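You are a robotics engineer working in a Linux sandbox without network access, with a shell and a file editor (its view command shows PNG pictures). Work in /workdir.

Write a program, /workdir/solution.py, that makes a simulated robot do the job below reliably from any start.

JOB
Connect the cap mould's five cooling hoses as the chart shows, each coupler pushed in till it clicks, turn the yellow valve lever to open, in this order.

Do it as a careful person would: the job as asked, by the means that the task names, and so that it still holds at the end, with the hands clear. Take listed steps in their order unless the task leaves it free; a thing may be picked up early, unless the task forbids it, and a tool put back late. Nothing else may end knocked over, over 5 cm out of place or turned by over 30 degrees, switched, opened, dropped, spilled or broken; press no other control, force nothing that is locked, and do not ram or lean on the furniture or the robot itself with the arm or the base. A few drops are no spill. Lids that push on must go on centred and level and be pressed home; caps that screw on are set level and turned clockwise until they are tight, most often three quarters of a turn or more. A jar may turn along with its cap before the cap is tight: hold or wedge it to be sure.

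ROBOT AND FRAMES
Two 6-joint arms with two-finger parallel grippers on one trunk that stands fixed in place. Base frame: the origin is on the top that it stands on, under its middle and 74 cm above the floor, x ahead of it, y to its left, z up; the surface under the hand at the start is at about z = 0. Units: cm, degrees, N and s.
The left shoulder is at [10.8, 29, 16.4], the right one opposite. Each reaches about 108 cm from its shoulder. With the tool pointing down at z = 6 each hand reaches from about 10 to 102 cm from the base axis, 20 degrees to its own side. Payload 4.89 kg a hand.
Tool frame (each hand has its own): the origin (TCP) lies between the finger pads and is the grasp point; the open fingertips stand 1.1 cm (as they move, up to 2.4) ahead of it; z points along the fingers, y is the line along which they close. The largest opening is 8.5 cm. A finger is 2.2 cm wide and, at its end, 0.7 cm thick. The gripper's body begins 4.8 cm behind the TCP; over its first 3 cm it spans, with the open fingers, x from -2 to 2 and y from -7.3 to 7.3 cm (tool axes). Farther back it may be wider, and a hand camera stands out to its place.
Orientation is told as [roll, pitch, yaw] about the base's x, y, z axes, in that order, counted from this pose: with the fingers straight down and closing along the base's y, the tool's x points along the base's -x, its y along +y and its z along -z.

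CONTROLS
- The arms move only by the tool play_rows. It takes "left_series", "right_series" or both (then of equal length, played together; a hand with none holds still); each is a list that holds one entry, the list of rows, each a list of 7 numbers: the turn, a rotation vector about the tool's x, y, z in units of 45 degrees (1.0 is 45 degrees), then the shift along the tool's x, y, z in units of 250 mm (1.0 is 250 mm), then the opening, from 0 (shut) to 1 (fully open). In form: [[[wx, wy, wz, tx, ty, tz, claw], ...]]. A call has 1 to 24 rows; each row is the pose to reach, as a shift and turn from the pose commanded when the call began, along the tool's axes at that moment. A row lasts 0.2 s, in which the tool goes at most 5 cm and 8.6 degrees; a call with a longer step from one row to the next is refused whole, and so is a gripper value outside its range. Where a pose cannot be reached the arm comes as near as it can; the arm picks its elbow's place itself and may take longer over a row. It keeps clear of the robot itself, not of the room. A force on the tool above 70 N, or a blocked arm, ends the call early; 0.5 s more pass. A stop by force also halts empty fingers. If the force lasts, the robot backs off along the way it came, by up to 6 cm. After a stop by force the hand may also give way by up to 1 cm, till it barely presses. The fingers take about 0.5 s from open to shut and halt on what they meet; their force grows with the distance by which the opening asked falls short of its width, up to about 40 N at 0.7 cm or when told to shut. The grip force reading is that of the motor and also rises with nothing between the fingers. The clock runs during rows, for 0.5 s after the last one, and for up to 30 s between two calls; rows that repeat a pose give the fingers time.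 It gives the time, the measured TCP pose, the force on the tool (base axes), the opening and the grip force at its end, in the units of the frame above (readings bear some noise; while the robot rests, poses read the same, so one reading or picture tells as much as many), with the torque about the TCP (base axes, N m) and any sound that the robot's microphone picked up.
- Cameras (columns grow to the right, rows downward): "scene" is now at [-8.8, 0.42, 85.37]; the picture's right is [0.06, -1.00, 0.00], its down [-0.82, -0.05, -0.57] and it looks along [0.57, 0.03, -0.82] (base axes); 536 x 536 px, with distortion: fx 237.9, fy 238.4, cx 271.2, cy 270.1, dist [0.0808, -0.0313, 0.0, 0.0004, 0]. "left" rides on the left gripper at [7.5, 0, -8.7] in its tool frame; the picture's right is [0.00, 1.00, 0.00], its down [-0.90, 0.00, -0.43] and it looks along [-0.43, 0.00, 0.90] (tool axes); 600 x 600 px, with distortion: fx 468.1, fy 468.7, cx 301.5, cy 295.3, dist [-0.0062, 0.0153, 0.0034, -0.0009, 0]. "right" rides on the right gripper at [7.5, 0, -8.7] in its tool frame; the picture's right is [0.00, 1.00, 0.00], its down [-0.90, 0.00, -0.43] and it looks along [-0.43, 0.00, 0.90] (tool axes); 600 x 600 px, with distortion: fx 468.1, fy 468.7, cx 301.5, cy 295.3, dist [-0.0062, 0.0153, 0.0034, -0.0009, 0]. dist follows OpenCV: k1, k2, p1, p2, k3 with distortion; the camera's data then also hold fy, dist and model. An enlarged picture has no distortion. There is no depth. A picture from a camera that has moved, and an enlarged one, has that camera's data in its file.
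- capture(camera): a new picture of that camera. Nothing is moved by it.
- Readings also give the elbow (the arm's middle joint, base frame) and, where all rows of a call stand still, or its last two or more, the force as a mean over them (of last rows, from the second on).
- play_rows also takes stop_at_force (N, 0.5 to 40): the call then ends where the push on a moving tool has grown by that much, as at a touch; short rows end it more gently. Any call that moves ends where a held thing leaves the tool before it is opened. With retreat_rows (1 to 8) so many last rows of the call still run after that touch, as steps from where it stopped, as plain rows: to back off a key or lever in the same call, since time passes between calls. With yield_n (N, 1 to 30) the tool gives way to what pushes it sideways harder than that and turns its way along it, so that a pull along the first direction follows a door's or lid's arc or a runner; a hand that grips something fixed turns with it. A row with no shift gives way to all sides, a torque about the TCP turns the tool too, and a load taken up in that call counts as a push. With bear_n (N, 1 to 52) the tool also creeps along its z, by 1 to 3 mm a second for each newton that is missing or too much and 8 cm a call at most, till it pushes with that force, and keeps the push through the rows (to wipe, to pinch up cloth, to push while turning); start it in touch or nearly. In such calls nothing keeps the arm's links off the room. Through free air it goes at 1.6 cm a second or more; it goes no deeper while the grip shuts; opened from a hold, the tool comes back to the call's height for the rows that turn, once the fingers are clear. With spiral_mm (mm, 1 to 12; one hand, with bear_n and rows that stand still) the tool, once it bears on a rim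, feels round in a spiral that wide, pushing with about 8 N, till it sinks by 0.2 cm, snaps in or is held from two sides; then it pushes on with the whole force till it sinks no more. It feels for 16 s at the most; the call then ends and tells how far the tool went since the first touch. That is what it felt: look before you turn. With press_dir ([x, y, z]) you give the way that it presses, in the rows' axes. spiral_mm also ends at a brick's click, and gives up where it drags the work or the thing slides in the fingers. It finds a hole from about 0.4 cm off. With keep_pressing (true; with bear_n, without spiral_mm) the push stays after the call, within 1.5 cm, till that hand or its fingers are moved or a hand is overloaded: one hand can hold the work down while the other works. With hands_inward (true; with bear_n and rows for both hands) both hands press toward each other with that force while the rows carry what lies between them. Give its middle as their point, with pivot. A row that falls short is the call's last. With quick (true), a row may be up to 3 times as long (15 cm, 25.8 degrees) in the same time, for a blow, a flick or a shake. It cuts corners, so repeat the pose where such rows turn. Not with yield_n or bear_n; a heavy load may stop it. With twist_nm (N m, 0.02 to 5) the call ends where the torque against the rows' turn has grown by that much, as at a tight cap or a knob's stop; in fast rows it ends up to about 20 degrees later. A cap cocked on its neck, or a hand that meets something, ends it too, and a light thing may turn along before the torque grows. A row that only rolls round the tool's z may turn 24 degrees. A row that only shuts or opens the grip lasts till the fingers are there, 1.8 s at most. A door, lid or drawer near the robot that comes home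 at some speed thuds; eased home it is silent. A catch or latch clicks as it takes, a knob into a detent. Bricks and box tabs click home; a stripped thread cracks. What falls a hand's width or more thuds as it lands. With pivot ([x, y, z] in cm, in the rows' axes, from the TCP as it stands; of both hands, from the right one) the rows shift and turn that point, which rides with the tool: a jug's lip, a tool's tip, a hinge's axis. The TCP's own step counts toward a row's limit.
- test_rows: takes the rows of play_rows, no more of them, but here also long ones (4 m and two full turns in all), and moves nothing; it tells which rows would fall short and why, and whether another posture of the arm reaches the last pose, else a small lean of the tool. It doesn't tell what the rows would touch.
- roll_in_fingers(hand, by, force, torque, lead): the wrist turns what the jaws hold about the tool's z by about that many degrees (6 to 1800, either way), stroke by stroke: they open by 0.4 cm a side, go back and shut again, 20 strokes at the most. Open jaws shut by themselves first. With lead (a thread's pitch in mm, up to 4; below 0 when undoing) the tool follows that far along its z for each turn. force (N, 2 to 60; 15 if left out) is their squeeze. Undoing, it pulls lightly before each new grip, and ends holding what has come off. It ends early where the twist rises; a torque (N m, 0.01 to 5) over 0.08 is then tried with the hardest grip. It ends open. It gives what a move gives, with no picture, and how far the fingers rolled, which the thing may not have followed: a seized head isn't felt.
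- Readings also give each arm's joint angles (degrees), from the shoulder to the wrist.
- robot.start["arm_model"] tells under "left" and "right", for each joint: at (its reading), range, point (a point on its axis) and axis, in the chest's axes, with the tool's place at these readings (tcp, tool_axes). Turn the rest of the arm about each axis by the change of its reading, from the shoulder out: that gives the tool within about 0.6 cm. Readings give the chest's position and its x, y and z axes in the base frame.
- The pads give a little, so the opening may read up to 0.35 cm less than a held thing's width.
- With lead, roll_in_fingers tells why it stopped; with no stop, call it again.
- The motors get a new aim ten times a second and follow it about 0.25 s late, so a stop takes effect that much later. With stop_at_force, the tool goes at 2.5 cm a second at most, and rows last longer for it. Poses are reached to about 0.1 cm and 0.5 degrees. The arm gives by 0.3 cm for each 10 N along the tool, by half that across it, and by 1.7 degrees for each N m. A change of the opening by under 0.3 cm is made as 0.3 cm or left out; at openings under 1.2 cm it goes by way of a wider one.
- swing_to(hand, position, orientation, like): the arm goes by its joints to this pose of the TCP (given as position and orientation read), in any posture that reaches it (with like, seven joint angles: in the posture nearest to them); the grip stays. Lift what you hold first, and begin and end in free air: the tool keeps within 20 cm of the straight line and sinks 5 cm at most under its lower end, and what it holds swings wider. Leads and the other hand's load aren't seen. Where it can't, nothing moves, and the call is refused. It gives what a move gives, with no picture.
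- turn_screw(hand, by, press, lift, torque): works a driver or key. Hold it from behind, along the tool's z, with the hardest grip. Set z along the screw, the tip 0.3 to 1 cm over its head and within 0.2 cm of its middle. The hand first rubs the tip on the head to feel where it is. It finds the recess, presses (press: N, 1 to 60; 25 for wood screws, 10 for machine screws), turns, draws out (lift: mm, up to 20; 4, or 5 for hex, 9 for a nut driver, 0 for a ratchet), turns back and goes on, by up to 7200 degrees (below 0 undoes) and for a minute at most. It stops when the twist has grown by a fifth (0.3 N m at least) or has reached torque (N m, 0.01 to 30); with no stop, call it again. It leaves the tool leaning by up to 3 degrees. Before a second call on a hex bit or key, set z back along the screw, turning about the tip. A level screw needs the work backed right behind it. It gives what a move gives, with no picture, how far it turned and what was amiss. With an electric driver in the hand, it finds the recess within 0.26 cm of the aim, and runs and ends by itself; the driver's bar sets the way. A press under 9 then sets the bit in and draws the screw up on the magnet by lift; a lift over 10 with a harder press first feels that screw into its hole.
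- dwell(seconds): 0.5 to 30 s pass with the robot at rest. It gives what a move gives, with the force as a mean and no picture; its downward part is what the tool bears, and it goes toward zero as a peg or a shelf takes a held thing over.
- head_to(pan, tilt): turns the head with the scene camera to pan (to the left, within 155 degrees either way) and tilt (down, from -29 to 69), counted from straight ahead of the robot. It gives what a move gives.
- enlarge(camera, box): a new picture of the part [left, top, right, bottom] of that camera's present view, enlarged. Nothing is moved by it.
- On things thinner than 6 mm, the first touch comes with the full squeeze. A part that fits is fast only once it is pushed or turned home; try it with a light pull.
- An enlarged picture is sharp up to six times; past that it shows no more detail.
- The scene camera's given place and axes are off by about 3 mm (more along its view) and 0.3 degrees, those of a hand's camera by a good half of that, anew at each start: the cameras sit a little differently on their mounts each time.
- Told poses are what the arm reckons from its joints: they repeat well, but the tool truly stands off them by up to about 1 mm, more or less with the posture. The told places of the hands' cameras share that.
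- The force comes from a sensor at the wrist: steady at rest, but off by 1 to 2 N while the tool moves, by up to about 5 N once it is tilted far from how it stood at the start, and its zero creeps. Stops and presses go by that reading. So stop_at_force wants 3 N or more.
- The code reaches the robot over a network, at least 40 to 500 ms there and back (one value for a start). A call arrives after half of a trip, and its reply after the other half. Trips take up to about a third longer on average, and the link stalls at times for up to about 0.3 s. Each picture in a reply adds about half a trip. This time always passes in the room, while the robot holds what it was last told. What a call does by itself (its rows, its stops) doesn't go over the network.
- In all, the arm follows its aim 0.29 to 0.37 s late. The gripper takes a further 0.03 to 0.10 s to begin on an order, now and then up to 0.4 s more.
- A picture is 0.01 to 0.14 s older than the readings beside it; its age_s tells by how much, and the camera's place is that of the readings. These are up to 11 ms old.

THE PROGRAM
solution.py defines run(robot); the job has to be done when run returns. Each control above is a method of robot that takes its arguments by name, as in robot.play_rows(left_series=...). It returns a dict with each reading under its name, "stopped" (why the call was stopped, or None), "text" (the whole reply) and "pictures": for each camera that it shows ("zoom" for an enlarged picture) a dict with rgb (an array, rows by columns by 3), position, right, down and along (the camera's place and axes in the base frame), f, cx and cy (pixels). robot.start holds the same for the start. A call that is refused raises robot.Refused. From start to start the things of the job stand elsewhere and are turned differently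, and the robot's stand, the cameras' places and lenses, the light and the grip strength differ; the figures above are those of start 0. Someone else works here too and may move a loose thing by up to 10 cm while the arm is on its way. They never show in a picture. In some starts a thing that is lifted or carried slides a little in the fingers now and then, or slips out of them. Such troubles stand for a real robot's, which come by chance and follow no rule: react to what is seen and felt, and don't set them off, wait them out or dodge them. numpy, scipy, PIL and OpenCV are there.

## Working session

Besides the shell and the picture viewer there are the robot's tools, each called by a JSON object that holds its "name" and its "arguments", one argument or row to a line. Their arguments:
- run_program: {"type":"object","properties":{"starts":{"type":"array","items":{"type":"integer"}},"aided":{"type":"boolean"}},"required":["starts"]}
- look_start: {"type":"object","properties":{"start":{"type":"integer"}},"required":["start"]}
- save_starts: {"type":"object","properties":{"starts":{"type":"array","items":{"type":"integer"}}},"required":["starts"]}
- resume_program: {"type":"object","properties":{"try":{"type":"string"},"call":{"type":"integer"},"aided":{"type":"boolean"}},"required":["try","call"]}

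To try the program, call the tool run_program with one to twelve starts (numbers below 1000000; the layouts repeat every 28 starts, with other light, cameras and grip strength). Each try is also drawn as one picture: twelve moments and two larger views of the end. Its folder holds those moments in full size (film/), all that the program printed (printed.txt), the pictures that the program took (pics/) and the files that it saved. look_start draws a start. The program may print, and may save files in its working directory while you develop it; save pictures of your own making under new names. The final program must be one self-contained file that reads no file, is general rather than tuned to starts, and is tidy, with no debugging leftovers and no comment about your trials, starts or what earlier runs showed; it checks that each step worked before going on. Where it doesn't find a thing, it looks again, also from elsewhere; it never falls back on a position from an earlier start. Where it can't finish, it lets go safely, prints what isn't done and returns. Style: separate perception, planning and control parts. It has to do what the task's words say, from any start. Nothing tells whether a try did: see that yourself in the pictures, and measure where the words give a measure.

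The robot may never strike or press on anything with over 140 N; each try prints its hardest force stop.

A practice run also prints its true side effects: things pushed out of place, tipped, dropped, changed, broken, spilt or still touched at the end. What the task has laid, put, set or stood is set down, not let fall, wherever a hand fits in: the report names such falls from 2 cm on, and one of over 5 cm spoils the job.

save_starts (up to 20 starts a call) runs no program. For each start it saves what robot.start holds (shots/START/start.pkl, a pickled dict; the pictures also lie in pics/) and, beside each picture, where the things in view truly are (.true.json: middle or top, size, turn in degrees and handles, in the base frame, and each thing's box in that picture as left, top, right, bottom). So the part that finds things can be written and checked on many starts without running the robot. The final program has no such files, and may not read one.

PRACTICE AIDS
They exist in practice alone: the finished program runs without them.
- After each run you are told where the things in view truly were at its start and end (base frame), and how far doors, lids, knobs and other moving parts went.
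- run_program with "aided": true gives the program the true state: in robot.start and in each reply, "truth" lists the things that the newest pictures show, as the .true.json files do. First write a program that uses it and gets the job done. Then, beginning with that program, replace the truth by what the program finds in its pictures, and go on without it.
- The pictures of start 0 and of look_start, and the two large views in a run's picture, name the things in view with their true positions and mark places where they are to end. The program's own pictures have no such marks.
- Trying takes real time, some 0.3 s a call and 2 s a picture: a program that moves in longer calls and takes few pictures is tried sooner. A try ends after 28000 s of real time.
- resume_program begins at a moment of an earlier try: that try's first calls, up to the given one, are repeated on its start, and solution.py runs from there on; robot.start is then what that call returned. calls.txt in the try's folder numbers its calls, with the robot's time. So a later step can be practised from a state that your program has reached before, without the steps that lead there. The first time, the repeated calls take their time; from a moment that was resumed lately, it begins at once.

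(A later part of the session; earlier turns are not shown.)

```bash
cd /workdir && cat src/c_planning.py
```

```text
# ======================================================================================
# Planning
# ======================================================================================
# A pose is [x, y, z, yaw, tilt, roll]: tilt leans the hand toward its camera, roll leans it
# sideways. A route is a list of waypoints {side: pose}; a hand that isn't named stays.

PARK = {side: np.array([45.0, 35.0 * sign, 50.0, 0.0, 0.0, 0.0]) for side, sign in SIDES.items()}
FULL_OPENING = 8.5
JAW_GAP = 3.0
GRIP_STATION = -0.95
HOVER = 7.0
TRAVEL_HEIGHT, CARRY_HEIGHT, WAIT_HEIGHT, HANG_HEIGHT = 24.0, 17.0, 8.5, 35.0
READY_GAP, SEATED_GAP = 2.2, SHOULDER - NOSE_TIP
HAND_SPACING = 19.25
SPAN = HOSE_LENGTH - 2 * COLLAR_BACK
HANG_BACK, HANG_DROP = 17.7, 26.5
POST = (((-8, -3, 0), (7.2, 3, 11.5)), ((-5.5, -5.5, 0), (5.5, 5.5, 2)), ((-14, -4, 0), (1, 4, 90)))
ROOM = (MOULD, MOULD_PINS, SUPPLY, RETURN, LEVER, PIPEWORK, BRACKETS, CHART, BACK_WALL, SIDE_WALL)


def rotation(poses):
    """The tool's axes, as columns."""
    poses = np.asarray(poses, float)
    angles = np.stack([poses[..., 3], poses[..., 5], -poses[..., 4]], axis=-1)
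    return Rotation.from_euler("ZXY", angles, degrees=True).as_matrix() @ FINGERS_DOWN


def shifted(pose, shift):
    return pose + np.append(shift, [0, 0, 0])


def backed_off(pose, distance):
    return shifted(pose, -distance * rotation(pose)[:, 2])


def at_height(pose, height):
    return shifted(pose, (height - pose[2]) * UP)


def spread(start, route, step, turn):
    """Both hands' poses along a route, at most a step and a turn apart."""
    now, poses = dict(start), []
    for waypoint in route:
        goal = {**now, **waypoint}
        count = int(np.ceil(max(max(length(goal[s][:3] - now[s][:3]) / step,
                                    length(goal[s][3:] - now[s][3:]) / turn, 1) for s in now)))
        poses += [{s: now[s] + (goal[s] - now[s]) * k / count for s in now} for k in range(1, count + 1)]
        now = goal
    return poses


# ---- the robot's shape ---------------------------------------------------------------

def fingertip_reach(opening):
    return np.sqrt(33.06 - (opening / 2 - 0.55) ** 2) - 3.3


def hand_points(opening):
    """Points on the gripper's hull, in the tool's frame."""
    half, tip = opening / 2, fingertip_reach(opening)
    finger = [(half + out, tip - back) for out, back in
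              ((0.05, 0), (0.7, 0), (0.05, 1), (1.0, 1), (1.4, 2), (1.9, 3), (2.6, 4), (3.2, 5.1))]
    between = [(half / 3, tip - back) for back in (0.5, 1.5, 2.5, 3.5, 4.5)]
    points = [(x, sign * y, z) for x in (-1.1, -0.37, 0.37, 1.1) for sign in (-1, 1) for y, z in finger + between]
    points += [(x, sign * y, z) for x in (-1.35, 1.35) for sign in (-1, 1)
               for y, z in ((5.4, -4.8), (6.3, -5.9), (6.75, -7.1), (5.5, -8.5))]
    points += [(x, sign * y, z) for x in (-2, 2) for sign in (-1, 1) for y, z in ((half + 1.5, -2), (2, -4.8))]
    points += [(*(3.75 * direction(angle)[:2]), z) for angle in range(0, 360, 30) for z in (-8, -12)]
    return np.array(points, float)


HAND = hand_points(JAW_GAP)


def arm_shape(side, poses):
    """Spheres that cover an arm at poses (n, 6), and whether it can take each of them."""
    mirror = np.array([1, SIDES[side], 1])
    poses = np.asarray(poses, float) * np.append(mirror, [SIDES[side], 1, SIDES[side]])
    axes, tcp = rotation(poses), poses[:, :3]
    base = np.broadcast_to([6.0, 42.0, 16.4], tcp.shape)
    wrist = tcp - 24.2 * axes[..., 2]
    radius = length((wrist - base)[:, :2])
    swing = heading_of(wrist - base) + np.degrees(np.arcsin(np.minimum(1, 13.4 / radius)))
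    outward, inward = direction(swing), direction(swing - 90)
    knuckle = wrist - 10 * unit(np.cross(inward, axes[..., 2]))
    forearm_end = knuckle - 12.7 * inward
    out, high = np.sum((knuckle - base) * outward, axis=1), knuckle[:, 2] - base[:, 2]
    stretch = np.hypot(out, high)
    lean = np.arctan2(out, high) - np.arccos(np.clip((42.5 ** 2 + stretch ** 2 - 39.2 ** 2) / (85 * stretch), -1, 1))
    upper = np.sin(lean)[:, None] * outward + np.cos(lean)[:, None] * UP
    elbow, shoulder = base + 42.5 * upper, base + 13.8 * inward
    camera = tcp + axes @ [7.5, 0, -9.5]
    lens = camera - shoulder
    lens_gap = length(lens - np.clip(np.sum(lens * upper, axis=1), 0, 42.5)[:, None] * upper)
    able = ((radius > 15) & (stretch > 15.8) & (stretch < 79) & (np.degrees(lean) > -44) & (lens_gap > 11.3)
            & (np.abs(poses[:, 3] - swing) < 168))
    links = ((base - 10 * UP, base, 7.0, 2), (base, shoulder, 7.0, 3), (shoulder, shoulder + 42.5 * upper, 5.6, 8),
             (elbow + 2 * inward, elbow + 14.5 * inward, 5.9, 3), (elbow + 0.7 * inward, forearm_end, 4.3, 8),
             (forearm_end, knuckle, 4.6, 3), (knuckle, wrist, 4.6, 3), (wrist, tcp - 12 * axes[..., 2], 4.0, 4),
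             (camera, camera, 3.0, 1))
    centres = [np.linspace(first, last, count, axis=1) for first, last, _, count in links]
    radii = [np.full(count, size) for _, _, size, count in links]
    centres.append(tcp[:, None] + HAND @ axes.swapaxes(1, 2))
    radii.append(np.zeros(len(HAND)))
    return np.concatenate(centres, axis=1) * mirror, np.concatenate(radii), able


def box_distance(points, boxes):
    low, high = np.array(boxes, float).swapaxes(0, 1)
    outside = np.maximum(low - points[..., None, :], points[..., None, :] - high)
    return (length(np.maximum(outside, 0)) + np.minimum(outside.max(axis=-1), 0)).min(axis=-1)


def room_gaps(fixture, centres, radii):
    """The distance of each of an arm's spheres from the room and from the robot's post."""
    return np.minimum(box_distance(fixture.local(centres), ROOM), box_distance(centres, POST)) - radii


def arm_fits(fixture, side, poses, margin):
    centres, radii, able = arm_shape(side, poses)
    return bool(able.all() and room_gaps(fixture, centres, radii).min() >= margin)


def route_fits(fixture, start, route):
    """Whether both arms can follow a route, clear of the room and of each other.

    A part that is too near already at the start only has to come no nearer.
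    """
    def clear(gaps, margin):
        return bool(np.all(gaps >= np.minimum(margin, gaps[0] - 0.1)))

    poses = [start] + spread(start, route, 4.0, 15.0)
    centres = {}
    for side in SIDES:
        centres[side], radii, able = arm_shape(side, [pose[side] for pose in poses])
        if any(side in waypoint for waypoint in route):
            in_reach = able[-1] and not np.any(able[:-1] & ~able[1:])
            if not (in_reach and clear(room_gaps(fixture, centres[side], radii), 0.25)):
                return False
    bulky = (radii > 0) | (np.arange(len(radii)) % 3 == 0)
    radii = np.maximum(radii[bulky], 1.0)
    distances = length(centres["left"][:, bulky, None] - centres["right"][:, None, bulky])
    return clear(distances - radii[:, None] - radii, 1.0)


def first_fitting(fixture, start, routes):
    return next((route for route in routes if route_fits(fixture, start, route)), None)


# ---- grips ---------------------------------------------------------------------------

@dataclass(frozen=True)
class Grip:
    """A way to hold a coupler: the camera rides over the hose or, if backward, over the nose.

    A station behind the collar grips the hose instead.
    """
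    side: str
    tilt: float
    backward: bool = False
    station: float = GRIP_STATION

    def on_coupler(self):
        return self.station > COLLAR_BACK

    def width(self):
        return 2 * (BODY_RADIUS if self.on_coupler() else HOSE_RADIUS)

    def unwind(self, heading):
        """The count of a heading that keeps the wrist within its range."""
        sign, half_turn = SIDES[self.side], 180 * self.backward
        return sign * (wrap(sign * (heading + half_turn) + 35) - 35) - half_turn

    def depth(self):
        """How far ahead of the TCP the coupler lies when the fingertips just reach the bench."""
        tilt = np.radians(abs(self.tilt))
        return fingertip_reach(2 * BODY_RADIUS) - (BODY_RADIUS - 0.04 - 1.1 * np.sin(tilt)) / np.cos(tilt)

    def pose(self, centre, heading, roll=0.0, dip=0.0):
        axis = np.cos(np.radians(dip)) * direction(heading) - np.sin(np.radians(dip)) * UP
        yaw, tilt = (heading + 180, self.tilt + dip) if self.backward else (heading, self.tilt - dip)
        return backed_off(np.array([*(centre + self.station * axis), yaw, tilt, roll]), self.depth())

    def taking(self, coupler, roll=0.0):
        return self.pose(coupler.centre, self.unwind(coupler.heading), roll)

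    def pinch(self, pose):
        """The point on the coupler's axis that lies between the pads."""
        return backed_off(pose, -self.depth())[:3]

    def carried(self, pose):
        """The centre, axis and upward direction of the coupler in a hand at this pose."""
        axes = rotation(pose)
        tilt = np.radians(self.tilt)
        axis = axes @ [-np.cos(tilt), 0, np.sin(tilt)] * (-1 if self.backward else 1)
        upward = axes @ [-np.sin(tilt), 0, -np.cos(tilt)]
        return self.pinch(pose) - self.station * axis, axis, upward


PLUG_TILTS = (10.0, 6.0)
PLUG_ROLLS = (0.0, 12.0, 22.0)
MOVING_GRIPS = ((10.0, False), (0.0, False), (10.0, True), (22.0, False), (-12.0, False), (22.0, True), (-12.0, True))


def handles(hose):
    """Groups of places to grip a loose hose: its couplers, then toward its middle, then off centre.

    A place is a station with the coupler as it would lie if the hose ran straight from there.
    """
    yield [(GRIP_STATION, end) for end in hose.ends]
    for offsets, distance in itertools.product(((0.0,), (-0.7, 0.7)), range(3, len(hose.line) // 2 + 1)):
        station, places = COLLAR_BACK - distance, []
        for line, offset in itertools.product((hose.line, hose.line[::-1]), offsets):
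            heading = heading_of(line[distance - 3] - line[distance + 3])
            centre = place_points([-station, offset, BODY_RADIUS], [*line[distance, :2], heading])[0]
            places.append((station, Coupler(centre, heading, hose.colour)))
        yield places


@dataclass
class Hold:
    """One hand's part in a plan: the coupler that it takes, and the socket, if any, for it.

    roll: how far the hand leans sideways at a socket.
    """
    grip: Grip
    coupler: Coupler
    socket: str = None
    roll: float = 0.0

    def spot(self):
        return self.coupler.at(self.grip.station)

    def taking(self):
        return self.grip.taking(self.coupler, self.roll if self.coupler.socket else 0.0)

    def taking_as_seen(self, fixture, seen):
        """The pose for the coupler as it shows from close by; the hand follows its dip if there is room."""
        heading = self.grip.unwind(self.coupler.heading) + wrap(seen.heading - self.coupler.heading)
        pose = self.grip.pose(seen.centre, heading, dip=seen.dip)
        if arm_fits(fixture, self.grip.side, [pose, backed_off(pose, HOVER)], 0.25):
            return pose
        return self.grip.pose(seen.centre, heading)

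    def facing(self, fixture, gap):
        """The pose with the coupler's nose that far in front of its socket."""
        return self.grip.pose(fixture.socket(self.socket, NOSE_TIP + gap), fixture.yaw, self.roll)


@dataclass
class Plan:
    """An action: the hands come in by the approach, take their holds and follow the route."""
    kind: str
    hose: Hose
    holds: list
    route: list
    approach: list = None
    rehearsal: list = None


def end_of(start, route):
    return {side: pose for waypoint in [start] + route for side, pose in waypoint.items()}


def detours(side, pose):
    """A pose, and poses farther from the arm's base, where the elbow doesn't swing back as much."""
    outward = unit((pose[:3] - [6, 42 * SIDES[side], 0]) * [1, 1, 0])
    ways = (direction(0.0), outward, direction(-70.0 * SIDES[side]))
    shifts = [distance * way for distance in (8, 16, 24) for way in ways]
    return [pose] + [shifted(pose, shift) for shift in shifts]


def transit(fixture, start, side, goal):
    """A route for one empty hand between the parked pose and a pose over the bench, or None."""
    low = min(goal, start[side], key=lambda pose: pose[2])
    return first_fitting(fixture, start, ([{side: at_height(via, max(height, low[2]))}, {side: goal}]
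                                          for via in detours(side, low) for height in (TRAVEL_HEIGHT, 14.0)))


def withdrawal(fixture, start, side):
    """A route that draws an open hand back from its work and parks it, or None."""
    for distance in (HOVER, 4.5, 2.0, 0.0):
        back = [{side: backed_off(start[side], distance)}]
        way = route_fits(fixture, start, back) and transit(fixture, end_of(start, back), side, PARK[side])
        if way:
            return back + way
    return None


def ready_route(hold, fixture):
    ready = hold.facing(fixture, READY_GAP)
    return [{hold.grip.side: shifted(ready, (WAIT_HEIGHT - SOCKET_HEIGHT) * UP)}, {hold.grip.side: ready}]


def work_out(plan, fixture):
    """Adds the approach to a plan, and all that the hands will do in it; False if it doesn't fit."""
    taking = {hold.grip.side: hold.taking() for hold in plan.holds}
    hovering = {side: backed_off(pose, HOVER) for side, pose in taking.items()}
    if not route_fits(fixture, {**PARK, **hovering}, [taking] + plan.route):
        return False
    plan.approach = []
    for side in sorted(hovering, reverse=True):
        way = transit(fixture, end_of(PARK, plan.approach), side, hovering[side])
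        if way is None:
            return False
        plan.approach += way
    route = plan.approach + [taking] + plan.route
    for hold in plan.holds:
        side = hold.grip.side
        steps = ready_route(hold, fixture) + [{side: hold.facing(fixture, SEATED_GAP)}] if hold.socket else []
        way = route_fits(fixture, end_of(PARK, route), steps) and withdrawal(fixture, end_of(PARK, route + steps), side)
        if not way:
            return False
        route += steps + way
    plan.rehearsal = route
    return True


# ---- how a hose bends ----------------------------------------------------------------

def arc_chord(arc, turn):
    return arc * np.sinc(turn / 360.0)


def bend_route(holds, fixture, heights):
    """Lifts a hose by both couplers, bends it to a U and brings it over the first socket."""
    first = holds[0]
    left, right = sorted(holds, key=lambda hold: hold.grip.side)
    arc = HOSE_LENGTH - 0.6
    headings = np.array([hold.grip.unwind(hold.coupler.heading) for hold in (left, right)])
    collars = np.array([hold.coupler.at(COLLAR_BACK) for hold in (left, right)])
    across = direction(fixture.yaw + 90)
    goal = (fixture.socket(first.socket, NOSE_TIP + READY_GAP - COLLAR_BACK)
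            - SIDES[first.grip.side] * HAND_SPACING / 2 * across)
    chord_heading = heading_of(collars[0] - collars[1])
    slack = min(0.0, length(collars[0] - collars[1]) - arc_chord(arc, 180 - headings[0] + headings[1]))
    route = []
    for share, height in zip(np.linspace(0, 1, len(heights)), heights):
< truncated lines 339-444 >
...    self.fixture, self.hoses, self.history = fixture, hoses, history
        used = {end.socket for hose in hoses for end in hose.plugged()}
        self.links = links
        self.loops = [hose for hose in hoses if hose.plugged()]
        self.open_links = sorted((link for link in links if not used & set(link[1:])),
                                 key=lambda link: SOCKETS[link[1]] - SOCKETS[link[2]])
        self.loose = sorted((hose for hose in hoses if not hose.plugged() and self.link_for(hose)),
                            key=lambda hose: -fixture.local(hose.line)[:, 0].mean())
        self.half_done = [hose for hose in hoses if len(hose.plugged()) == 1
                          and not used >= set(self.link_at(hose.plugged()[0].socket)[1:])]

    def link_for(self, hose):
        if hose.plugged():
            return self.link_at(hose.plugged()[0].socket)
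        return next((link for link in self.open_links if link[0] == hose.colour), None)

    def link_at(self, socket):
        return next(link for link in self.links if socket in link[1:])

    def others(self, hose):
        return [other for other in self.hoses if other is not hose]

    def proposals(self):
        """Hoses that a loop would shut in go first, and the middle loop, which shuts in most, last."""
        ease = {hose: self.ease(hose, self.loops) for hose in self.loose}
        threats = {hose: [] if self.history.stalled() else self.endangered_by(hose, ease) for hose in self.loose}
        awkward = [hose for hose in self.loose if not ease[hose] and not self.history.laid_last(hose)]
        harmless = [hose for hose in self.loose if not threats[hose]]
        outer = [hose for hose in harmless if hose.colour != "black"]
        endangered = [hose for hose in self.loose if any(hose in others for others in threats.values())]
        stages = ((self.finishes, self.half_done), (self.unpluggings, self.half_done),
                  (self.relocations, awkward), (self.connections, outer),
                  (self.connections, [hose for hose in harmless if hose in endangered or self.history.laid_last(hose)]),
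                  (self.relocations, endangered), (self.relocations, outer), (self.connections, harmless),
                  (self.relocations, harmless), (self.connections, self.loose), (self.relocations, self.loose),
                  (self.clearances, self.loose))
        done = set()
        for make, hoses in stages:
            for hose in sorted(hoses, key=lambda h: sum(other not in self.loops for other in h.below)):
                if (make, hose) not in done:
                    done.add((make, hose))
                    yield from (plan for plan in make(hose)
                                if self.history.tries(plan) < 2 and work_out(plan, self.fixture))

    def can_take(self, hold, clutter, margin=0.0):
        """Whether a hold has room. With a margin below zero the fingers may nudge other hoses."""
        pose = hold.taking()
        return (clutter.gap(pose) >= 0.25 + margin
                and arm_fits(self.fixture, hold.grip.side, [pose, backed_off(pose, HOVER)], 0.6 + max(margin, 0.0)))

    def moving_holds(self, places, clutter, margin=0.0):
        """Holds by which one hand can lift a hose from one of some places."""
        for (tilt, backward), (station, coupler) in itertools.product(MOVING_GRIPS, places):
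            across = coupler.at(station)[1]
            for side in sorted(SIDES, key=lambda s: -SIDES[s] * across):
                hold = Hold(Grip(side, tilt, backward, station), coupler)
                if (SIDES[side] * across > -16 and self.can_take(hold, clutter, margin)
                        and hang_route(self.fixture, {**PARK, side: hold.taking()}, side)):
                    yield hold

    def ease(self, hose, loops):
        """How well a hose could be moved to a lane if it lay alone among some loops.

        2 if by a coupler, 1 if only by its length, else 0.
        """
        alone, clutter = Planner(self.fixture, self.links, loops + [hose], self.history), Clutter(loops)
        hold = next((hold for places in handles(hose) for hold in self.moving_holds(places, clutter, 0.6)), None)
        return 1 + hold.grip.on_coupler() if hold and alone.link_for(hose) and any(alone.lanes(hose)) else 0

    def endangered_by(self, hose, ease):
        """The hoses that would be harder to move once this one is connected."""
        loops = self.loops + [loop_of(self.fixture, self.link_for(hose))]
        return [other for other in self.loose if other is not hose and self.ease(other, loops) < ease[other]]

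    def lies_level(self, hose, coupler):
        """Whether a coupler rests on the bench, with no other hose under its neck."""
        line = hose.line if coupler is hose.ends[0] else hose.line[::-1]
        neck = np.vstack([line[:5], coupler.centre, coupler.at(NOSE_TIP)])
        lying = [other for other in self.others(hose) if other not in hose.below]
        return Clutter(lying).distance(neck).min() > 0.7

    def plug_holds(self, side, coupler, socket, clutter):
        """Holds by which a hand can take a coupler and seat it, the most upright first."""
        for roll, tilt in itertools.product(PLUG_ROLLS, PLUG_TILTS):
            hold = Hold(Grip(side, tilt), coupler, socket, SIDES[side] * roll)
            poses = [hold.facing(self.fixture, gap) for gap in (READY_GAP + 0.7, SEATED_GAP)]
            if arm_fits(self.fixture, side, poses, 0.25) and self.can_take(hold, clutter):
                yield hold

    def connections(self, hose):
        if len(hose.ends) < 2 or (hose.below and not self.history.laid_last(hose)):
            return
        left, right = sorted(hose.ends, key=lambda end: -end.centre[1])
        askew = [heading_of(left.centre - right.centre) - 90, left.heading - 90, right.heading + 90]
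        if np.max(np.abs(wrap(np.array(askew)))) <= 55 and all(self.lies_level(hose, end) for end in hose.ends):
            yield from self.two_handed(hose, left, right, Clutter(self.others(hose)))

    def two_handed(self, hose, left, right, clutter):
        _, left_socket, right_socket = self.link_for(hose)
        choices = [list(itertools.islice(self.plug_holds(side, coupler, socket, clutter), 2))
                   for side, coupler, socket in (("left", left, left_socket), ("right", right, right_socket))]
        in_front = max(self.fixture.local(end.centre)[0] for end in (left, right)) < -4
        profiles = [[WAIT_HEIGHT] * 5] * bool(in_front) + [[CARRY_HEIGHT] * 5]
        for pair, heights in itertools.product(itertools.product(*choices), profiles):
            holds = sorted(pair, key=lambda hold: -abs(SOCKETS[hold.socket]))
            for order in (holds, holds[::-1]):
                yield Plan("connect", hose, order, bend_route(order, self.fixture, heights))

    def finishes(self, hose):
        anchor = hose.plugged()[0].socket
        socket = next(name for name in self.link_at(anchor)[1:] if name != anchor)
        clutter = Clutter(self.others(hose))
        for coupler, side in itertools.product(hose.loose(), SIDES):
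            for hold in self.plug_holds(side, coupler, socket, clutter):
                route = swing_route(hold, self.fixture, anchor)
                if route:
                    yield Plan("finish", hose, [hold], route)

    def lanes(self, hose):
        """Straight places for a hose in which both hands can take it, as (left, right) couplers."""
        clutter = Clutter(self.others(hose))
        loops = Clutter([loop for loop in self.loops if loop is not hose])
        lanes = grid(np.arange(11, self.fixture.x - 7, 1.25), around(25, 2.5), 90 + around(30, 7.5))
        ends = place_points(grid([SPAN / 2, -SPAN / 2], [0], [BODY_RADIUS]), lanes)
        stations = np.arange(-14, 14.1, 1.0)
        body = place_points(grid(stations, [0], [0]), lanes)
        necks = place_points(grid(np.r_[SPAN / 2 + around(2, 1), -SPAN / 2 + around(2, 1)], [0], [0]), lanes)
        bases = np.array([[6.0, 42.0], [6.0, -42.0]])
        room = np.minimum.reduce([clutter.distance(necks).min(axis=1) - 3,
                                  3 * (clutter.distance(body[:, np.abs(stations) > 9.5]).min(axis=1) - 1.2),
                                  length(ends[..., :2] - bases).min(axis=1) - 22,
                                  -self.fixture.local(ends)[..., 0].max(axis=1) - 7.5,
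                                  ends[..., 0].min(axis=1) - 9,
                                  length(body[..., :2]).min(axis=1) - 8])
        crossed = (clutter.distance(body) < 1.2) * np.where(np.abs(stations) > 8, 1.0, 0.35)
        merit = (np.minimum(room, 3.5) - 0.5 * crossed.sum(axis=1) - 0.3 * (loops.distance(body) < 1.5).sum(axis=1)
                 - np.abs(lanes[:, 2] - 90) / 40 - np.abs(lanes[:, 1]) / 40)
        for index in np.argsort(-np.where(room > 0, merit, -np.inf))[:min(200, np.sum(room > 0))]:
            pair = [Coupler(ends[index, k], wrap(lanes[index, 2] + 180 * k), hose.colour) for k in (0, 1)]
            if (all(self.can_take(Hold(Grip(side, PLUG_TILTS[0]), replace(end, centre=end.at(1.0))), clutter, 0.3)
                    for side, end in zip(SIDES, pair))
                    and any(work_out(plan, self.fixture)
                            for plan in itertools.islice(self.two_handed(hose, *pair, clutter), 4))):
                yield pair

    def sidings(self, hose):
        """Free places beside the fixture, out of the way of all lanes."""
        clutter = Clutter(self.hoses)
        for across, heading in itertools.product((41, -41, 48, -48), (0.0, 20.0, -20.0)):
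            frame = [SPAN / 2 + 24, self.fixture.y + across, heading]
            line = place_points(grid(np.linspace(SPAN / 2, -SPAN / 2, 25), [0], [BODY_RADIUS]), frame)
            if clutter.distance(line).min() > 4 and box_distance(self.fixture.local(line), ROOM).min() > 4:
                yield [Coupler(line[0], heading, hose.colour), Coupler(line[-1], wrap(heading + 180), hose.colour)]

    def lay_routes(self, grip, start, lane):
        """Ways to lay a held hose into a lane, the least turn of the hand first."""
        lift = hang_route(self.fixture, start, grip.side)
        for goal in sorted(lane, key=lambda end: abs(grip.taking(end)[3] - start[grip.side][3])):
            if lift and arm_fits(self.fixture, grip.side, [grip.taking(goal)], 0.6):
                yield lift + lay_route(grip, goal)

    def lays(self, hose, holds, lanes):
        for lane, hold in itertools.product(lanes, holds):
            side, lift = hold.grip.side, []
            if hold.coupler.socket:
                lift = [{side: shifted(hold.taking(), (SEATED_GAP - READY_GAP) * direction(self.fixture.yaw))}]
            for route in self.lay_routes(hold.grip, end_of({**PARK, side: hold.taking()}, lift), lane):
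                yield Plan("lay", hose, [hold], lift + route)

    def moves(self, hose, lanes, margin):
        clutter = Clutter(self.others(hose))
        choices = (list(itertools.islice(self.moving_holds(places, clutter, margin), 4)) for places in handles(hose))
        for holds in itertools.islice(filter(None, choices), 6 if lanes else 0):
            yield from self.lays(hose, holds, lanes)

    def relocations(self, hose):
        """Plans to lay a loose hose where both hands can take it."""
        return self.moves(hose, list(itertools.islice(self.lanes(hose), 8)), 0.0)

    def clearances(self, hose):
        """Plans for a crowded bench: the fingers may nudge, and a hose may be laid aside."""
        lanes = list(itertools.islice(self.lanes(hose), 4)) or list(self.sidings(hose))
        return itertools.chain.from_iterable(self.moves(hose, lanes, margin) for margin in (0.0, -0.2, -0.4))

    def unpluggings(self, hose):
        """Plans to start afresh with a hose whose free coupler can't be brought to its socket."""
        seated, clutter = hose.plugged()[0], Clutter(self.others(hose))
        holds = [replace(hold, socket=None) for side in SIDES
                 for hold in itertools.islice(self.plug_holds(side, seated, seated.socket, clutter), 2)]
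        return self.lays(hose, holds, itertools.islice(self.lanes(hose), 8))

    def set_down_routes(self, hose, hold, start, anchor):
        """Ways to put down the one coupler that is still held; anchor: the socket of the other, if any."""
        if anchor:
            clutter = Clutter(self.others(hose))
            routes = [unswing_route(hold, self.fixture, anchor, turn) for turn in (80, 70, 90, 60, 100, 45, 110, 120)]
            routes.sort(key=lambda route: clutter.gap(route[-1][hold.grip.side]) < 0.5)
        else:
            routes = (route for lane in itertools.islice(self.lanes(hose), 8)
                      for route in self.lay_routes(hold.grip, start, lane))
        return (route for route in routes if route_fits(self.fixture, start, route))


class History:
    """What has been tried since a link was last made, so that the planner doesn't go round in circles."""

    def __init__(self):
        self.plans = []

    def stalled(self):
        return len(self.plans) >= 3

    def tries(self, plan):
        return sum((old.kind, old.hose.colour) == (plan.kind, plan.hose.colour)
                   and all(any(length(hold.spot() - other.spot()) < 1.5 for other in old.holds) for hold in plan.holds)
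                   for old in self.plans)

    def laid_last(self, hose):
        """Whether this is the hose that the last action laid down, and so lies on top."""
        if not self.plans or self.plans[-1].kind != "lay" or self.plans[-1].hose.colour != hose.colour:
            return False
        (pose,) = self.plans[-1].route[-1].values()
        centre, _, _ = self.plans[-1].holds[0].grip.carried(pose)
        return any(length(end.centre - centre) < 2.5 for end in hose.ends)


def inspection_route(fixture, start, side):
    """A route to where a hand's camera sees the four outer sockets on its side, or None."""
    for across, (standoff, height, tilt) in itertools.product((18.6, 21.0), ((7, 19, 25), (5, 15, 16), (3, 13, 8))):
        pose = np.array([*fixture.world([-standoff, SIDES[side] * across, height]), fixture.yaw, tilt, 0.0])
        route = arm_fits(fixture, side, [pose], 0.8) and transit(fixture, start, side, pose)
        if route:
            return route
    return None


def lookout_route(fixture, start, side):
    """A route to where a hand's camera sees the bench between the post and its arm's base, or None."""
    poses = grid([22, 26], [10, 0], [42, 34], [90], [0], [0]) * [1, SIDES[side], 1, SIDES[side], 1, 1]
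    return first_fitting(fixture, start, ([{side: pose}] for pose in poses))


def lever_pose(fixture, angle):
    """The pose that holds the lever's handle when it is turned by an angle."""
    heading = fixture.yaw + 90 + angle
    handle = fixture.world([*LEVER_PIVOT, LEVER_TOP + 0.4]) + 5.4 * direction(heading)
    return np.array([*handle, heading - 180, 0.0, 0.0])
```

```bash
cd /workdir && cat src/b_perception.py
```

```text
# ======================================================================================
# Perception
# ======================================================================================

class View:
    """A picture with its camera, split into layers that tell how well a pixel fits a colour."""

    def __init__(self, picture, shift=0.0):
        self.origin = np.asarray(picture["position"], float) + shift
        u, _, vt = np.linalg.svd(np.array([picture[k] for k in ("right", "down", "along")], float))
        self.axes = u @ vt
        self.focal = np.array([picture["f"], picture.get("fy", picture["f"])], float)
        self.middle = np.array([picture["cx"], picture["cy"]], float)
        self.distortion = np.asarray(picture.get("dist", np.zeros(5)), float)
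        self.layers = self._split(picture["rgb"])
        self.size = np.array(picture["rgb"].shape[1::-1])

    @staticmethod
    def _split(rgb):
        image = cv2.GaussianBlur(np.asarray(rgb, np.float32), (0, 0), 1.0)
        pixels = image.reshape(-1, 3)[::7]
        pale = pixels[np.ptp(pixels, axis=1) < 0.35 * pixels.max(axis=1) + 1]
        white = np.median(pale[pale.mean(axis=1) >= np.percentile(pale.mean(axis=1), 60)], axis=0)
        r, g, b = np.moveaxis(image / white, -1, 0)
        redness = (r - g) / (r + g + 0.06)
        yellowness = (g - b) / (g + b + 0.06)
        return {"brass": ramp(yellowness, 0.08, 0.26) * ramp(redness, 0.36, 0.24),
                "red": ramp(redness, 0.2, 0.38),
                "blue": ramp((b - r) / (b + r + 0.06), 0.18, 0.4),
                "black": ramp(np.maximum(np.maximum(r, g), b), 0.5, 0.3),
                "light": (r + g + b) / 3}

    def project(self, points):
        seen = (points - self.origin) @ self.axes.T
        depth = np.maximum(seen[..., 2], 1e-3)
        x, y = np.clip(seen[..., 0] / depth, -1.6, 1.6), np.clip(seen[..., 1] / depth, -1.6, 1.6)
        k1, k2, p1, p2, k3 = self.distortion
        r2 = x * x + y * y
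        gain = 1 + r2 * (k1 + r2 * (k2 + r2 * k3))
        bent = np.stack([x * gain + 2 * p1 * x * y + p2 * (r2 + 2 * x * x),
                         y * gain + 2 * p2 * x * y + p1 * (r2 + 2 * y * y)], axis=-1)
        return bent * self.focal + self.middle

    def shows(self, points, border=2):
        pixels = self.project(points)
        return np.all((pixels > border) & (pixels < self.size - 1 - border), axis=-1)

    def read(self, layer, points):
        """A layer's values at points in space; zero outside the picture."""
        pixels = self.project(points)
        return ndimage.map_coordinates(self.layers[layer], [pixels[..., 1], pixels[..., 0]], order=1)

    def drop(self, points, old_height, new_height):
        """Slides points along their lines of sight from one height to another."""
        share = (self.origin[2] - new_height) / (self.origin[2] - old_height)
        return self.origin + (points - self.origin) * np.asarray(share)[..., None]

    def box_round(self, points):
        """The square part of the picture that holds the points."""
        pixels = self.project(points)
        low, high = pixels.min(axis=0), pixels.max(axis=0)
        side = min(np.max(high - low), self.size.min())
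        corner = np.clip((low + high - side) / 2, 0, self.size - side)
        return [int(v) for v in (*corner, *(corner + side))]


def best_of(score, trials):
    values = np.concatenate([score(part) for part in np.array_split(trials, 1 + len(trials) // 3000)])
    return trials[np.argmax(values)], float(values.max())


def polish(score, start, steps):
    """The nearest peak of a score."""
    simplex = np.vstack([np.zeros(len(steps)), np.eye(len(steps))])
    found = optimize.minimize(lambda z: -score((start + z * steps)[None])[0], simplex[0], method="Nelder-Mead",
                              options={"initial_simplex": simplex, "xatol": 0.03, "fatol": 1e-4})
    return start + found.x * steps, -float(found.fun)


# ---- the fixture ---------------------------------------------------------------------

def hexagon_score(view, centres, yaw):
    """How well brass rings with dark bores stand at the centres (..., 3) of upright faces."""
    angles = np.radians(np.arange(0, 360, 30))
    across = direction(np.asarray(yaw) + 90.0)[..., None, :]
    circle = np.cos(angles)[:, None] * across + np.sin(angles)[:, None] * UP

    def ring(radius):
        return view.read("brass", centres[..., None, :] + radius * circle).mean(axis=-1)

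    return (ring(0.68) + ring(0.88)) / 2 - (ring(0.4) + ring(1.2)) / 2


def locate_manifolds(view):
    """The fixture's rough place, from its blue and its red block, or None."""
    skin = np.vstack([grid([0], [-4, 0, 4], [1, 6, 9]), grid([2, 5], [-4, 4], [10])])
    rim = np.vstack([grid([-2], [-4, 0, 4], [0]), grid([0], [-7, 7], [1, 4]), grid([8.5], [-4, 4], [10])])

    def score(frames):
        total = 0.0
        for layer, box in (("blue", SUPPLY), ("red", RETURN)):
            middle = [0, (box[0][1] + box[1][1]) / 2, 0]
            total += view.read(layer, place_points(skin + middle, frames)).mean(axis=-1)
            total -= view.read(layer, place_points(rim + middle, frames)).mean(axis=-1)
        return total / 2

    frame, value = best_of(score, grid(np.arange(22, 70), around(28, 1), around(18, 3)))
    return Fixture(*frame) if value > 0.5 else None


def fit_sockets(views, guess, reach):
    """The fixture's place from the sockets that each view shows, or None.

    views: pairs of a view and the names of its sockets.
    """
    def score(frames):
        parts = [hexagon_score(view, place_points([[0, SOCKETS[n], SOCKET_HEIGHT] for n in names], frames),
                               frames[:, 2:]) for view, names in views]
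        return np.concatenate(parts, axis=1).mean(axis=1)

    start = np.array([guess.x, guess.y, guess.yaw])
    frame, _ = best_of(score, start + grid(around(reach, 0.3), around(reach, 0.3), around(reach * 1.2, 0.6)))
    frame, value = polish(score, frame, np.array([0.15, 0.15, 0.3]))
    return Fixture(*frame) if value > 0.1 else None


def socket_offset(view, fixture, name):
    """How far to the left of its due place a socket shows, or None if it isn't seen."""
    def score(shifts):
        return hexagon_score(view, fixture.socket(name) + fixture.world(np.pad(shifts, ((0, 0), (0, 1))))
                             - fixture.world([0, 0, 0]), fixture.yaw)

    shift, _ = best_of(score, grid(around(1.0, 0.1), around(0.8, 0.1)))
    shift, value = polish(score, shift, np.array([0.05, 0.05]))
    return shift[1] if value > 0.3 else None


def read_chart(view, fixture):
    """The chart's links as (colour, left socket, right socket), or None if it can't be read.

    The chart draws the sockets in their order on a bar, and each hose as an arc under it.
    """
    cell = 0.08
    heights, across = np.arange(38, 14, -cell), np.arange(21, -21, -cell)
    points = fixture.world(grid([15], across, heights)).reshape(len(across), len(heights), 3).swapaxes(0, 1)
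    layers = {name: view.read(name, points) for name in ("blue", "red", "light")}
    paper = np.percentile(layers["light"], 75)
    ink = (layers["light"] < 0.68 * paper) | (layers["blue"] > 0.5) | (layers["red"] > 0.5)
    bar = np.flatnonzero((ink.mean(axis=1) > 0.6) & (layers["blue"].mean(axis=1) > 0.06)
                         & (layers["red"].mean(axis=1) > 0.06))
    if not len(bar):
        return None
    top = bar.max() + int(0.7 / cell)
    pieces, _ = ndimage.label(ink[top:], np.ones((3, 3)))
    runs, count = ndimage.label(ink[top])
    feet = {}
    for run in range(1, count + 1):
        columns = np.flatnonzero(runs == run)
        feet.setdefault(pieces[0, columns[0]], []).append(columns.mean())
    arcs = {piece: ends for piece, ends in feet.items() if len(ends) == 2}
    order = sorted(sum(arcs.values(), []))
    if len(order) != len(SOCKETS):
        return None
    names, links = list(SOCKETS), []
    for piece, ends in arcs.items():
        tints = {colour: layers[colour][top:][pieces == piece].mean() for colour in ("blue", "red")}
        colour = max(tints, key=tints.get) if max(tints.values()) > 0.3 else "black"
        links.append((colour, names[order.index(ends[0])], names[order.index(ends[1])]))
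    return links


def lever_angle(view, fixture):
    """How far the yellow lever is turned from shut toward open, or None if it isn't seen."""
    handle = grid(np.arange(2.5, 7.1, 0.5), [-0.8, 0, 0.8], [LEVER_TOP])
    beside = grid(np.arange(2.5, 7.1, 0.5), [-1.3, 1.3], [LEVER_TOP])
    pivot = fixture.world([*LEVER_PIVOT, 0])

    def score(trials):
        frames = trials + [pivot[0], pivot[1], fixture.yaw + 90]
        return (view.read("brass", place_points(handle, frames)).mean(axis=-1)
                - view.read("brass", place_points(beside, frames)).mean(axis=-1))

    trial, _ = best_of(score, grid(around(0.6, 0.2), around(0.6, 0.2), np.arange(-20, 111, 1.5)))
    trial, value = polish(score, trial, np.array([0.1, 0.1, 1.0]))
    return trial[2] if value > 0.5 else None


# ---- couplers ------------------------------------------------------------------------

def coupler_score(view, centres, axes, slack):
    """How well the outline of a coupler's brass fits, for poses given as centres and axes (n, 3).

    Pairs of probes straddle each edge that the camera would see, slack to either side.
    """
    centres, axes = centres[:, None], axes[:, None]
    sight = view.origin - centres
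    side = unit(np.cross(axes, sight))
    front = np.cross(side, axes)
    ahead = unit(np.cross(sight, side))
    ahead *= np.sign(np.sum(ahead * axes, axis=-1, keepdims=True))
    rim = np.where(np.sum(sight * axes, axis=-1, keepdims=True) > SHOULDER, -front, front)

    def column(*values):
        return np.array(values, float)[None, :, None]

    def contrast(edge, outward):
        return (view.read("brass", edge - slack * outward) - view.read("brass", edge + slack * outward)).mean(axis=1)

    def arc(station, radius, facing, *angles):
        turn = np.radians(column(*angles))
        spoke = np.cos(turn) * facing + np.sin(turn) * side
        return centres + station * axes + radius * spoke, spoke

    signs = column(1, 1, 1, -1, -1, -1)
    flanks = contrast(centres + column(-0.8, 0, 0.7, -0.8, 0, 0.7) * axes + BODY_RADIUS * signs * side, signs * side)
    collar = contrast(arc(COLLAR_FRONT, BODY_RADIUS, front, -50, -25, 0, 25, 50)[0], -ahead)
    shoulder = contrast(arc(SHOULDER, BODY_RADIUS, rim, -60, -48, 48, 60)[0], ahead)
    nose = contrast(*arc(NOSE_TIP - NOSE_RADIUS, NOSE_RADIUS, ahead, -90, -45, 0, 0, 45, 90))
    return (flanks + collar + shoulder + nose) / 4


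def fit_lying_coupler(view, centre, heading, reach, swing, dip=0.0):
    """The coupler that lies on the bench near a guess, and how well it fits."""
    pixel = length(view.origin - centre) / view.focal[0]
    level, steep = np.cos(np.radians(dip)), np.sin(np.radians(dip))
    height = BODY_RADIUS * level + SHOULDER * steep

    def score(slack):
        return lambda poses: coupler_score(view, poses * [1, 1, 0] + height * UP,
                                           level * direction(poses[:, 2]) - steep * UP, slack)

    trials = [centre[0], centre[1], heading] + grid(around(reach, 0.25), around(reach, 0.25), around(swing, 10))
    pose, _ = best_of(score(0.35), trials)
    pose, _ = polish(score(max(0.2, 1.8 * pixel)), pose, np.array([0.15, 0.15, 5.0]))
    pose, value = polish(score(max(0.1, 1.8 * pixel)), pose, np.array([0.06, 0.06, 2.0]))
    collar = place_points(grid([-2.1, -1.8, -1.5], [-0.3, 0, 0.3], [1.6 + 3 * steep]), pose)
    tints = {colour: view.read(colour, collar).mean() for colour in COLOURS}
    tints["black"] *= 1 - max(tints["blue"], tints["red"])
    colour = max(tints, key=tints.get)
    return Coupler(np.array([pose[0], pose[1], height]), wrap(pose[2]), colour, dip=dip), value


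def inspect_coupler(view, due):
    """A coupler seen from close by, level or nose down, and how well it fits."""
    fits = [fit_lying_coupler(view, due.centre, due.heading, 1.25, 20, dip) for dip in (0, 5, 7.5, 10, 12.5, 15, 18)]
    return max(fits, key=lambda fit: fit[1] - 0.1 * bool(fit[0].dip))


def held_offset(view, centre, axis, upward):
    """How far to its left a coupler that was just gripped shows, from its due place."""
    frame = np.array([axis, np.cross(upward, axis), upward])

    def score(slack):
        return lambda shifts: coupler_score(view, centre + shifts @ frame, np.tile(axis, (len(shifts), 1)), slack)

    shift, _ = best_of(score(0.2), grid(around(1.2, 0.15), around(0.45, 0.15), around(0.6, 0.3)))
    return polish(score(0.07), shift, np.array([0.08, 0.05, 0.08]))[0][1]


def shows_seated(views, coupler):
    """Whether a coupler's brass body shows in front of its socket."""
    body = np.array([coupler.at(station) + 0.6 * UP for station in (-1.0, -0.7, -0.4)])
    return best_view(views, coupler.centre).read("brass", body).mean() > 0.15


def best_view(views, point):
    """The view that shows a point farthest from its border."""
    return max(views, key=lambda view: np.min(np.r_[view.project(point), view.size - view.project(point)]))


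# ---- the bench as a whole ------------------------------------------------------------

class BenchMap:
    """Several views from one place, drawn as a plan of the bench."""
    CELL = 0.125
    HEIGHT = 0.7

    def __init__(self, views, fixture):
        self.views, self.fixture = views, fixture
        self.corner = np.array([-12.0, fixture.y - BENCH_HALF_WIDTH - 3])
        xs = np.arange(self.corner[0], fixture.x + 22, self.CELL)
        ys = np.arange(self.corner[1], fixture.y + BENCH_HALF_WIDTH + 3, self.CELL)
        points = grid(xs, ys, [self.HEIGHT]).reshape(len(xs), len(ys), 3)
        self.layers = {name: np.zeros(points.shape[:2], np.float32) for name in ("brass", "red", "blue", "light")}
        self.hidden = np.ones(points.shape[:2], bool)
        for view in views:
            fresh = self.hidden & view.shows(points)
            self.hidden &= ~fresh
            for name, layer in self.layers.items():
                layer[fresh] = view.read(name, points[fresh])
        self.hidden |= self._shadow_of_fixture()
        self._find_dark_lines()
        for name in ("brass",) + COLOURS:
            self.layers[name][self.hidden] = 0

    def cells(self, points):
        return (points[..., :2] - self.corner) / self.CELL

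    def read(self, layer, points):
        return ndimage.map_coordinates(layer, np.moveaxis(self.cells(points), -1, 0), order=1)

    def _shadow_of_fixture(self):
        mask = np.zeros(self.hidden.shape, np.uint8)
        for low, high in (MOULD, MOULD_PINS, SUPPLY, RETURN, LEVER, PIPEWORK):
            corners = self.fixture.world(grid(*zip(np.subtract(low, 0.3), np.add(high, 0.5))))
            outline = self.cells(self.views[0].drop(corners, corners[:, 2], self.HEIGHT))[:, ::-1]
            cv2.fillConvexPoly(mask, cv2.convexHull(outline.round().astype(np.int32)), 1)
        return mask > 0

    def _find_dark_lines(self):
        light = self.layers["light"]
        width = int(2.6 / self.CELL) | 1
        ground = cv2.morphologyEx(light, cv2.MORPH_CLOSE, cv2.getStructuringElement(cv2.MORPH_ELLIPSE, (width, width)))
        tinted = np.maximum.reduce([self.layers[name] for name in ("brass", "red", "blue")])
        plain = 1 - cv2.dilate(tinted, np.ones((3, 3), np.uint8))
        self.layers["black"] = (ramp(light / np.maximum(ground, 0.05), 0.65, 0.4) * plain).astype(np.float32)

    def blurred(self, name, radius):
        return cv2.GaussianBlur(self.layers[name], (0, 0), radius / self.CELL)

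    def hose_evidence(self, colour):
        """High along the middle of hoses of a colour, and undecided where they may be covered."""
        own = np.minimum(1.0, 1.15 * self.blurred(colour, 0.25))
        others = np.maximum.reduce([self.blurred(name, 0.2) for name in ("brass",) + COLOURS if name != colour])
        return np.maximum(own, 0.4 * np.maximum(others, self.hidden)).astype(np.float32)


def find_loose_couplers(bench, seated):
    """All couplers that lie on the bench."""
    brass = bench.blurred("brass", 0.6)
    peaks = np.argwhere((brass > 0.3) & (brass == ndimage.maximum_filter(brass, size=int(1.5 / bench.CELL))))
    taken = [bench.views[0].drop(coupler.centre, SOCKET_HEIGHT, bench.HEIGHT) for coupler in seated]
    found = []
    for peak in sorted(peaks, key=lambda p: -brass[tuple(p)])[:24]:
        centre = np.append(bench.corner + peak * bench.CELL, BODY_RADIUS)
        off_bench = abs(bench.fixture.local(centre)[1]) > BENCH_HALF_WIDTH + 1
        if off_bench or any(length((centre - point)[:2]) < 1.7 for point in taken):
            continue
        coupler, value = fit_lying_coupler(best_view(bench.views, centre), centre, 0.0, 1.0, 180)
        if value > 0.33:
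            found.append((value, coupler))
    couplers = []
    for _, coupler in sorted(found, key=lambda pair: -pair[0]):
        if all(length(coupler.centre - other.centre) > 1.5 for other in couplers):
            couplers.append(coupler)
    return couplers


def follow_hose(bench, evidence, start, goals):
    """Follows a hose from a collar for its length, with a beam search.

    start and goals: collars as (point, heading of the coupler). Gives the line, its cost
    and, for each goal that a line reaches, that line and its cost.
    """
    turns = np.array([-15.0, -9.0, -4.0, 0.0, 4.0, 9.0, 15.0])
    lines = start[0][None, None, :]
    headings, costs = np.array([start[1] + 180.0]), np.zeros(1)
    reached = {}
    for step in range(1, int(HOSE_LENGTH) + 3):
        parent = np.repeat(np.arange(len(costs)), len(turns))
        turn = np.tile(turns, len(costs))
        new_headings = headings[parent] + turn
        tips = lines[parent, -1] + direction(new_headings)
        new_costs = costs[parent] + 1 - bench.read(evidence, tips) + 0.0016 * turn ** 2
        order = np.argsort(new_costs)
        keys = np.round(np.c_[tips[order, :2] / 0.3, new_headings[order] / 6]).astype(np.int64)
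        keep = order[np.sort(np.unique(keys @ [1 << 40, 1 << 20, 1], return_index=True)[1])[:700]]
        lines = np.concatenate([lines[parent[keep]], tips[keep, None]], axis=1)
        headings, costs = new_headings[keep], new_costs[keep]
        if step == int(HOSE_LENGTH):
            free = lines[0], costs[0]
        for index, (point, heading) in enumerate(goals if step >= HOSE_LENGTH - 2 else ()):
            miss = length((lines[:, -1] - point)[:, :2])
            total = costs * HOSE_LENGTH / step + 2 * miss + np.abs(wrap(headings - heading)) / 15
            best = np.argmin(total)
            if miss[best] < 1.5 and total[best] < reached.get(index, (None, np.inf))[1]:
                reached[index] = lines[best], total[best]
    return free, reached


def raise_line(view, line, ends):
    """Gives a line from the plan its heights: a hose sags from a socket toward the bench."""
    run = np.arange(len(line), dtype=float)
    floor = 2.3 if sum(bool(end.socket) for end in ends) == 2 else HOSE_RADIUS
    heights = np.full(len(line), floor)
    for end, distance in zip(ends, (run, run[::-1])):
        sag = 0.5 + 0.5 * np.cos(np.pi * np.minimum(distance / (15.0 if end.socket else 6.0), 1.0))
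        heights = np.maximum(heights, floor + (end.centre[2] - floor) * sag)
    return view.drop(line * [1, 1, 0] + BenchMap.HEIGHT * UP, BenchMap.HEIGHT, heights)


def outline_of(hose):
    """Points along a hose and its couplers, with their radii."""
    steps = np.linspace(0, len(hose.line) - 1, 2 * len(hose.line) - 1)
    points = [np.stack([np.interp(steps, np.arange(len(hose.line)), axis) for axis in hose.line.T], axis=1)]
    radii = [np.full(len(steps), HOSE_RADIUS)]
    ends = list(hose.ends)
    if len(ends) == 1:
        heading = heading_of(hose.line[-1] - hose.line[-3])
        ends.append(Coupler(hose.line[-1] - COLLAR_BACK * direction(heading), heading, hose.colour))
    for end in ends:
        points.append(np.array([end.at(station) for station in (-1.7, -1.1, -0.5, 0.0, 0.4, 1.4, 2.0)]))
        radii.append([BODY_RADIUS] * 5 + [NOSE_RADIUS] * 2)
    return np.vstack(points), np.concatenate(radii)


def note_crossings(bench, hoses):
    """Notes for each hose which others lie on it, or may do so."""
    for hose, other in itertools.permutations(hoses, 2):
        points, _ = outline_of(hose)
        gaps, _ = cKDTree(outline_of(other)[0][:, :2]).query(points[:, :2])
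        if gaps.min() > 0.6:
            continue
        crossing = points[gaps <= max(0.35, gaps.min())]
        shown = {h: bench.read(bench.layers[h.colour], crossing).mean() for h in (hose, other)}
        if shown[hose] < shown[other] + 0.3:
            hose.below.append(other)


def coupler_pools(couplers, links):
    """Groups of couplers that may share a hose, with their colour: each made link, then the rest."""
    pairs = [(colour, [end for end in couplers if end.socket in names]) for colour, *names in links]
    pools = [(colour, pair) for colour, pair in pairs if len(pair) == 2]
    linked = {end.socket for _, pair in pools for end in pair}
    return pools + [(colour, [end for end in couplers if end.colour == colour and end.socket not in linked])
                    for colour in COLOURS]


def find_hoses(bench, seated, links):
    """All hoses on the bench. seated: the couplers that are known to be in their sockets."""
    view, hoses = bench.views[0], []
    for colour, ends in coupler_pools(seated + find_loose_couplers(bench, seated), links):
        collars = [(view.drop(end.at(COLLAR_BACK), end.centre[2], bench.HEIGHT), end.heading) for end in ends]
        evidence = bench.hose_evidence(colour)
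        traces = [follow_hose(bench, evidence, collar, collars) for collar in collars]
        joins = sorted((cost, first, second) for first, (free, reached) in enumerate(traces)
                       for second, (_, cost) in reached.items() if second != first and cost < free[1] + 6)
        single = set(range(len(ends)))
        for _, first, second in joins:
            if {first, second} <= single:
                single -= {first, second}
                pair = [ends[first], ends[second]]
                hoses.append(Hose(colour, raise_line(view, traces[first][1][second][0], pair), pair))
        for index in sorted(single, key=lambda i: traces[i][0][1]):
            line = traces[index][0][0]
            hose = Hose(colour, raise_line(view, line, [ends[index]]), [ends[index]])
            fresh = np.ones(len(line), bool)
            for other in hoses:
                if other.colour == colour:
                    fresh &= cKDTree(other.line[:, :2]).query(hose.line[:, :2])[0] > 0.8
            if ends[index].socket or np.sum(fresh & (bench.read(evidence, line) > 0.6)) >= 12:
                hoses.append(hose)
    note_crossings(bench, hoses)
    return hoses
```

```bash
cd /workdir && ls runs | tail -12 && cat dev/t_push.py && python3 dev/t_push.py '020_*' | head -120
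```

```text
019_start19
019_start23
019_start27
019_start7
020_start20
020_start24
020_start25
020_start31
020_start4
020_start42
020_start55
020_start9
import re,glob,sys,numpy as np
for run in sorted(sum((glob.glob('/workdir/runs/'+a) for a in sys.argv[1:]),[])):
    L=open(run+'/log.txt').read().splitlines(); out={'l':[],'r':[]}
    for i,l in enumerate(L):
        if l.startswith('find_socket') and '[' in l:
            n=l.split()[1]; T=[]
            for m in L[i+1:]:
                if not m.startswith('t'): break
                g=re.search(r' ([lr]) \[([^\]]*)\]',m); T.append((g.group(1),list(map(float,g.group(2).split())),m))
                if 'snap' in m or "force': 25" in m: break
            x0=T[0][1][0]+0.6
            out[T[0][0]].append('%s %.2f>%.2f%s'%(n,T[1][1][0]-x0,T[-1][1][0]-x0,'' if len(T)<=3 else '*'))
    for s in out: print(run[-7:],s,' | '.join(out[s]))
start20 l B 0.00>1.48* | A 0.97>1.54 | 6 0.89>1.53 | 5 0.77>1.36 | 3 0.82>2.19
start20 r 1 1.12>1.82 | 2 1.11>1.63 | C 0.89>1.49 | D 0.84>2.14 | 4 1.02>2.10
start24 l B 0.04>1.56* | A 1.00>2.29 | 6 0.77>2.03 | 5 0.87>2.14 | 3 0.96>2.23
start24 r 1 0.95>1.58 | 2 1.05>2.23 | C 0.90>1.99 | D 0.90>2.16 | 4 1.00>2.24
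start25 l B -0.04>1.62* | A 1.14>2.13 | 6 1.12>2.11 | 5 1.35>2.22 | 3 0.99>2.11
start25 r 1 0.93>2.23 | 2 0.89>2.12 | C 0.85>2.17 | D 0.84>2.17 | 4 0.87>2.17
start31 l B -0.10>1.27* | 6 1.06>2.24 | 5 0.96>1.66 | A 0.95>2.14 | 3 0.99>2.19
start31 r 1 0.90>2.17 | C 1.09>2.32 | D 0.99>2.26 | 2 0.89>2.13 | 4 0.99>2.25
_start4 l 6 1.08>1.55 | B 0.85>1.36 | 5 0.82>1.34 | A 0.73>1.26 | 3 0.88>1.39
_start4 r C 0.04>1.52* | 1 0.96>1.45 | D 1.06>1.58 | 2 0.88>1.34 | 4 0.97>1.47
start42 l B -0.02>1.29* | A 0.92>1.49 | 6 0.72>1.27 | 5 0.86>1.35 | 3 0.73>1.27
start42 r 1 1.10>1.58 | 2 1.04>1.56 | C 1.07>1.62 | D 0.09>-2.29* | D 0.06>1.96* | 4 0.97>1.49
start55 l B -0.07>1.24* | 6 1.11>2.31 | A 0.79>2.31 | 5 1.03>2.23 | 3 0.91>1.83
start55 r 1 0.83>1.51 | C 0.95>2.27 | 2 0.87>1.82 | D 0.92>2.20 | 4 0.84>2.20
_start9 l B 0.07>-1.90* | B 0.77>1.41 | 6 0.88>1.36 | A 0.90>1.47 | 5 0.98>1.50 | 3 0.80>1.42
_start9 r 1 0.76>1.27 | C 0.95>1.48 | 2 0.85>1.39 | D 0.87>1.38 | 4 0.84>1.41
```

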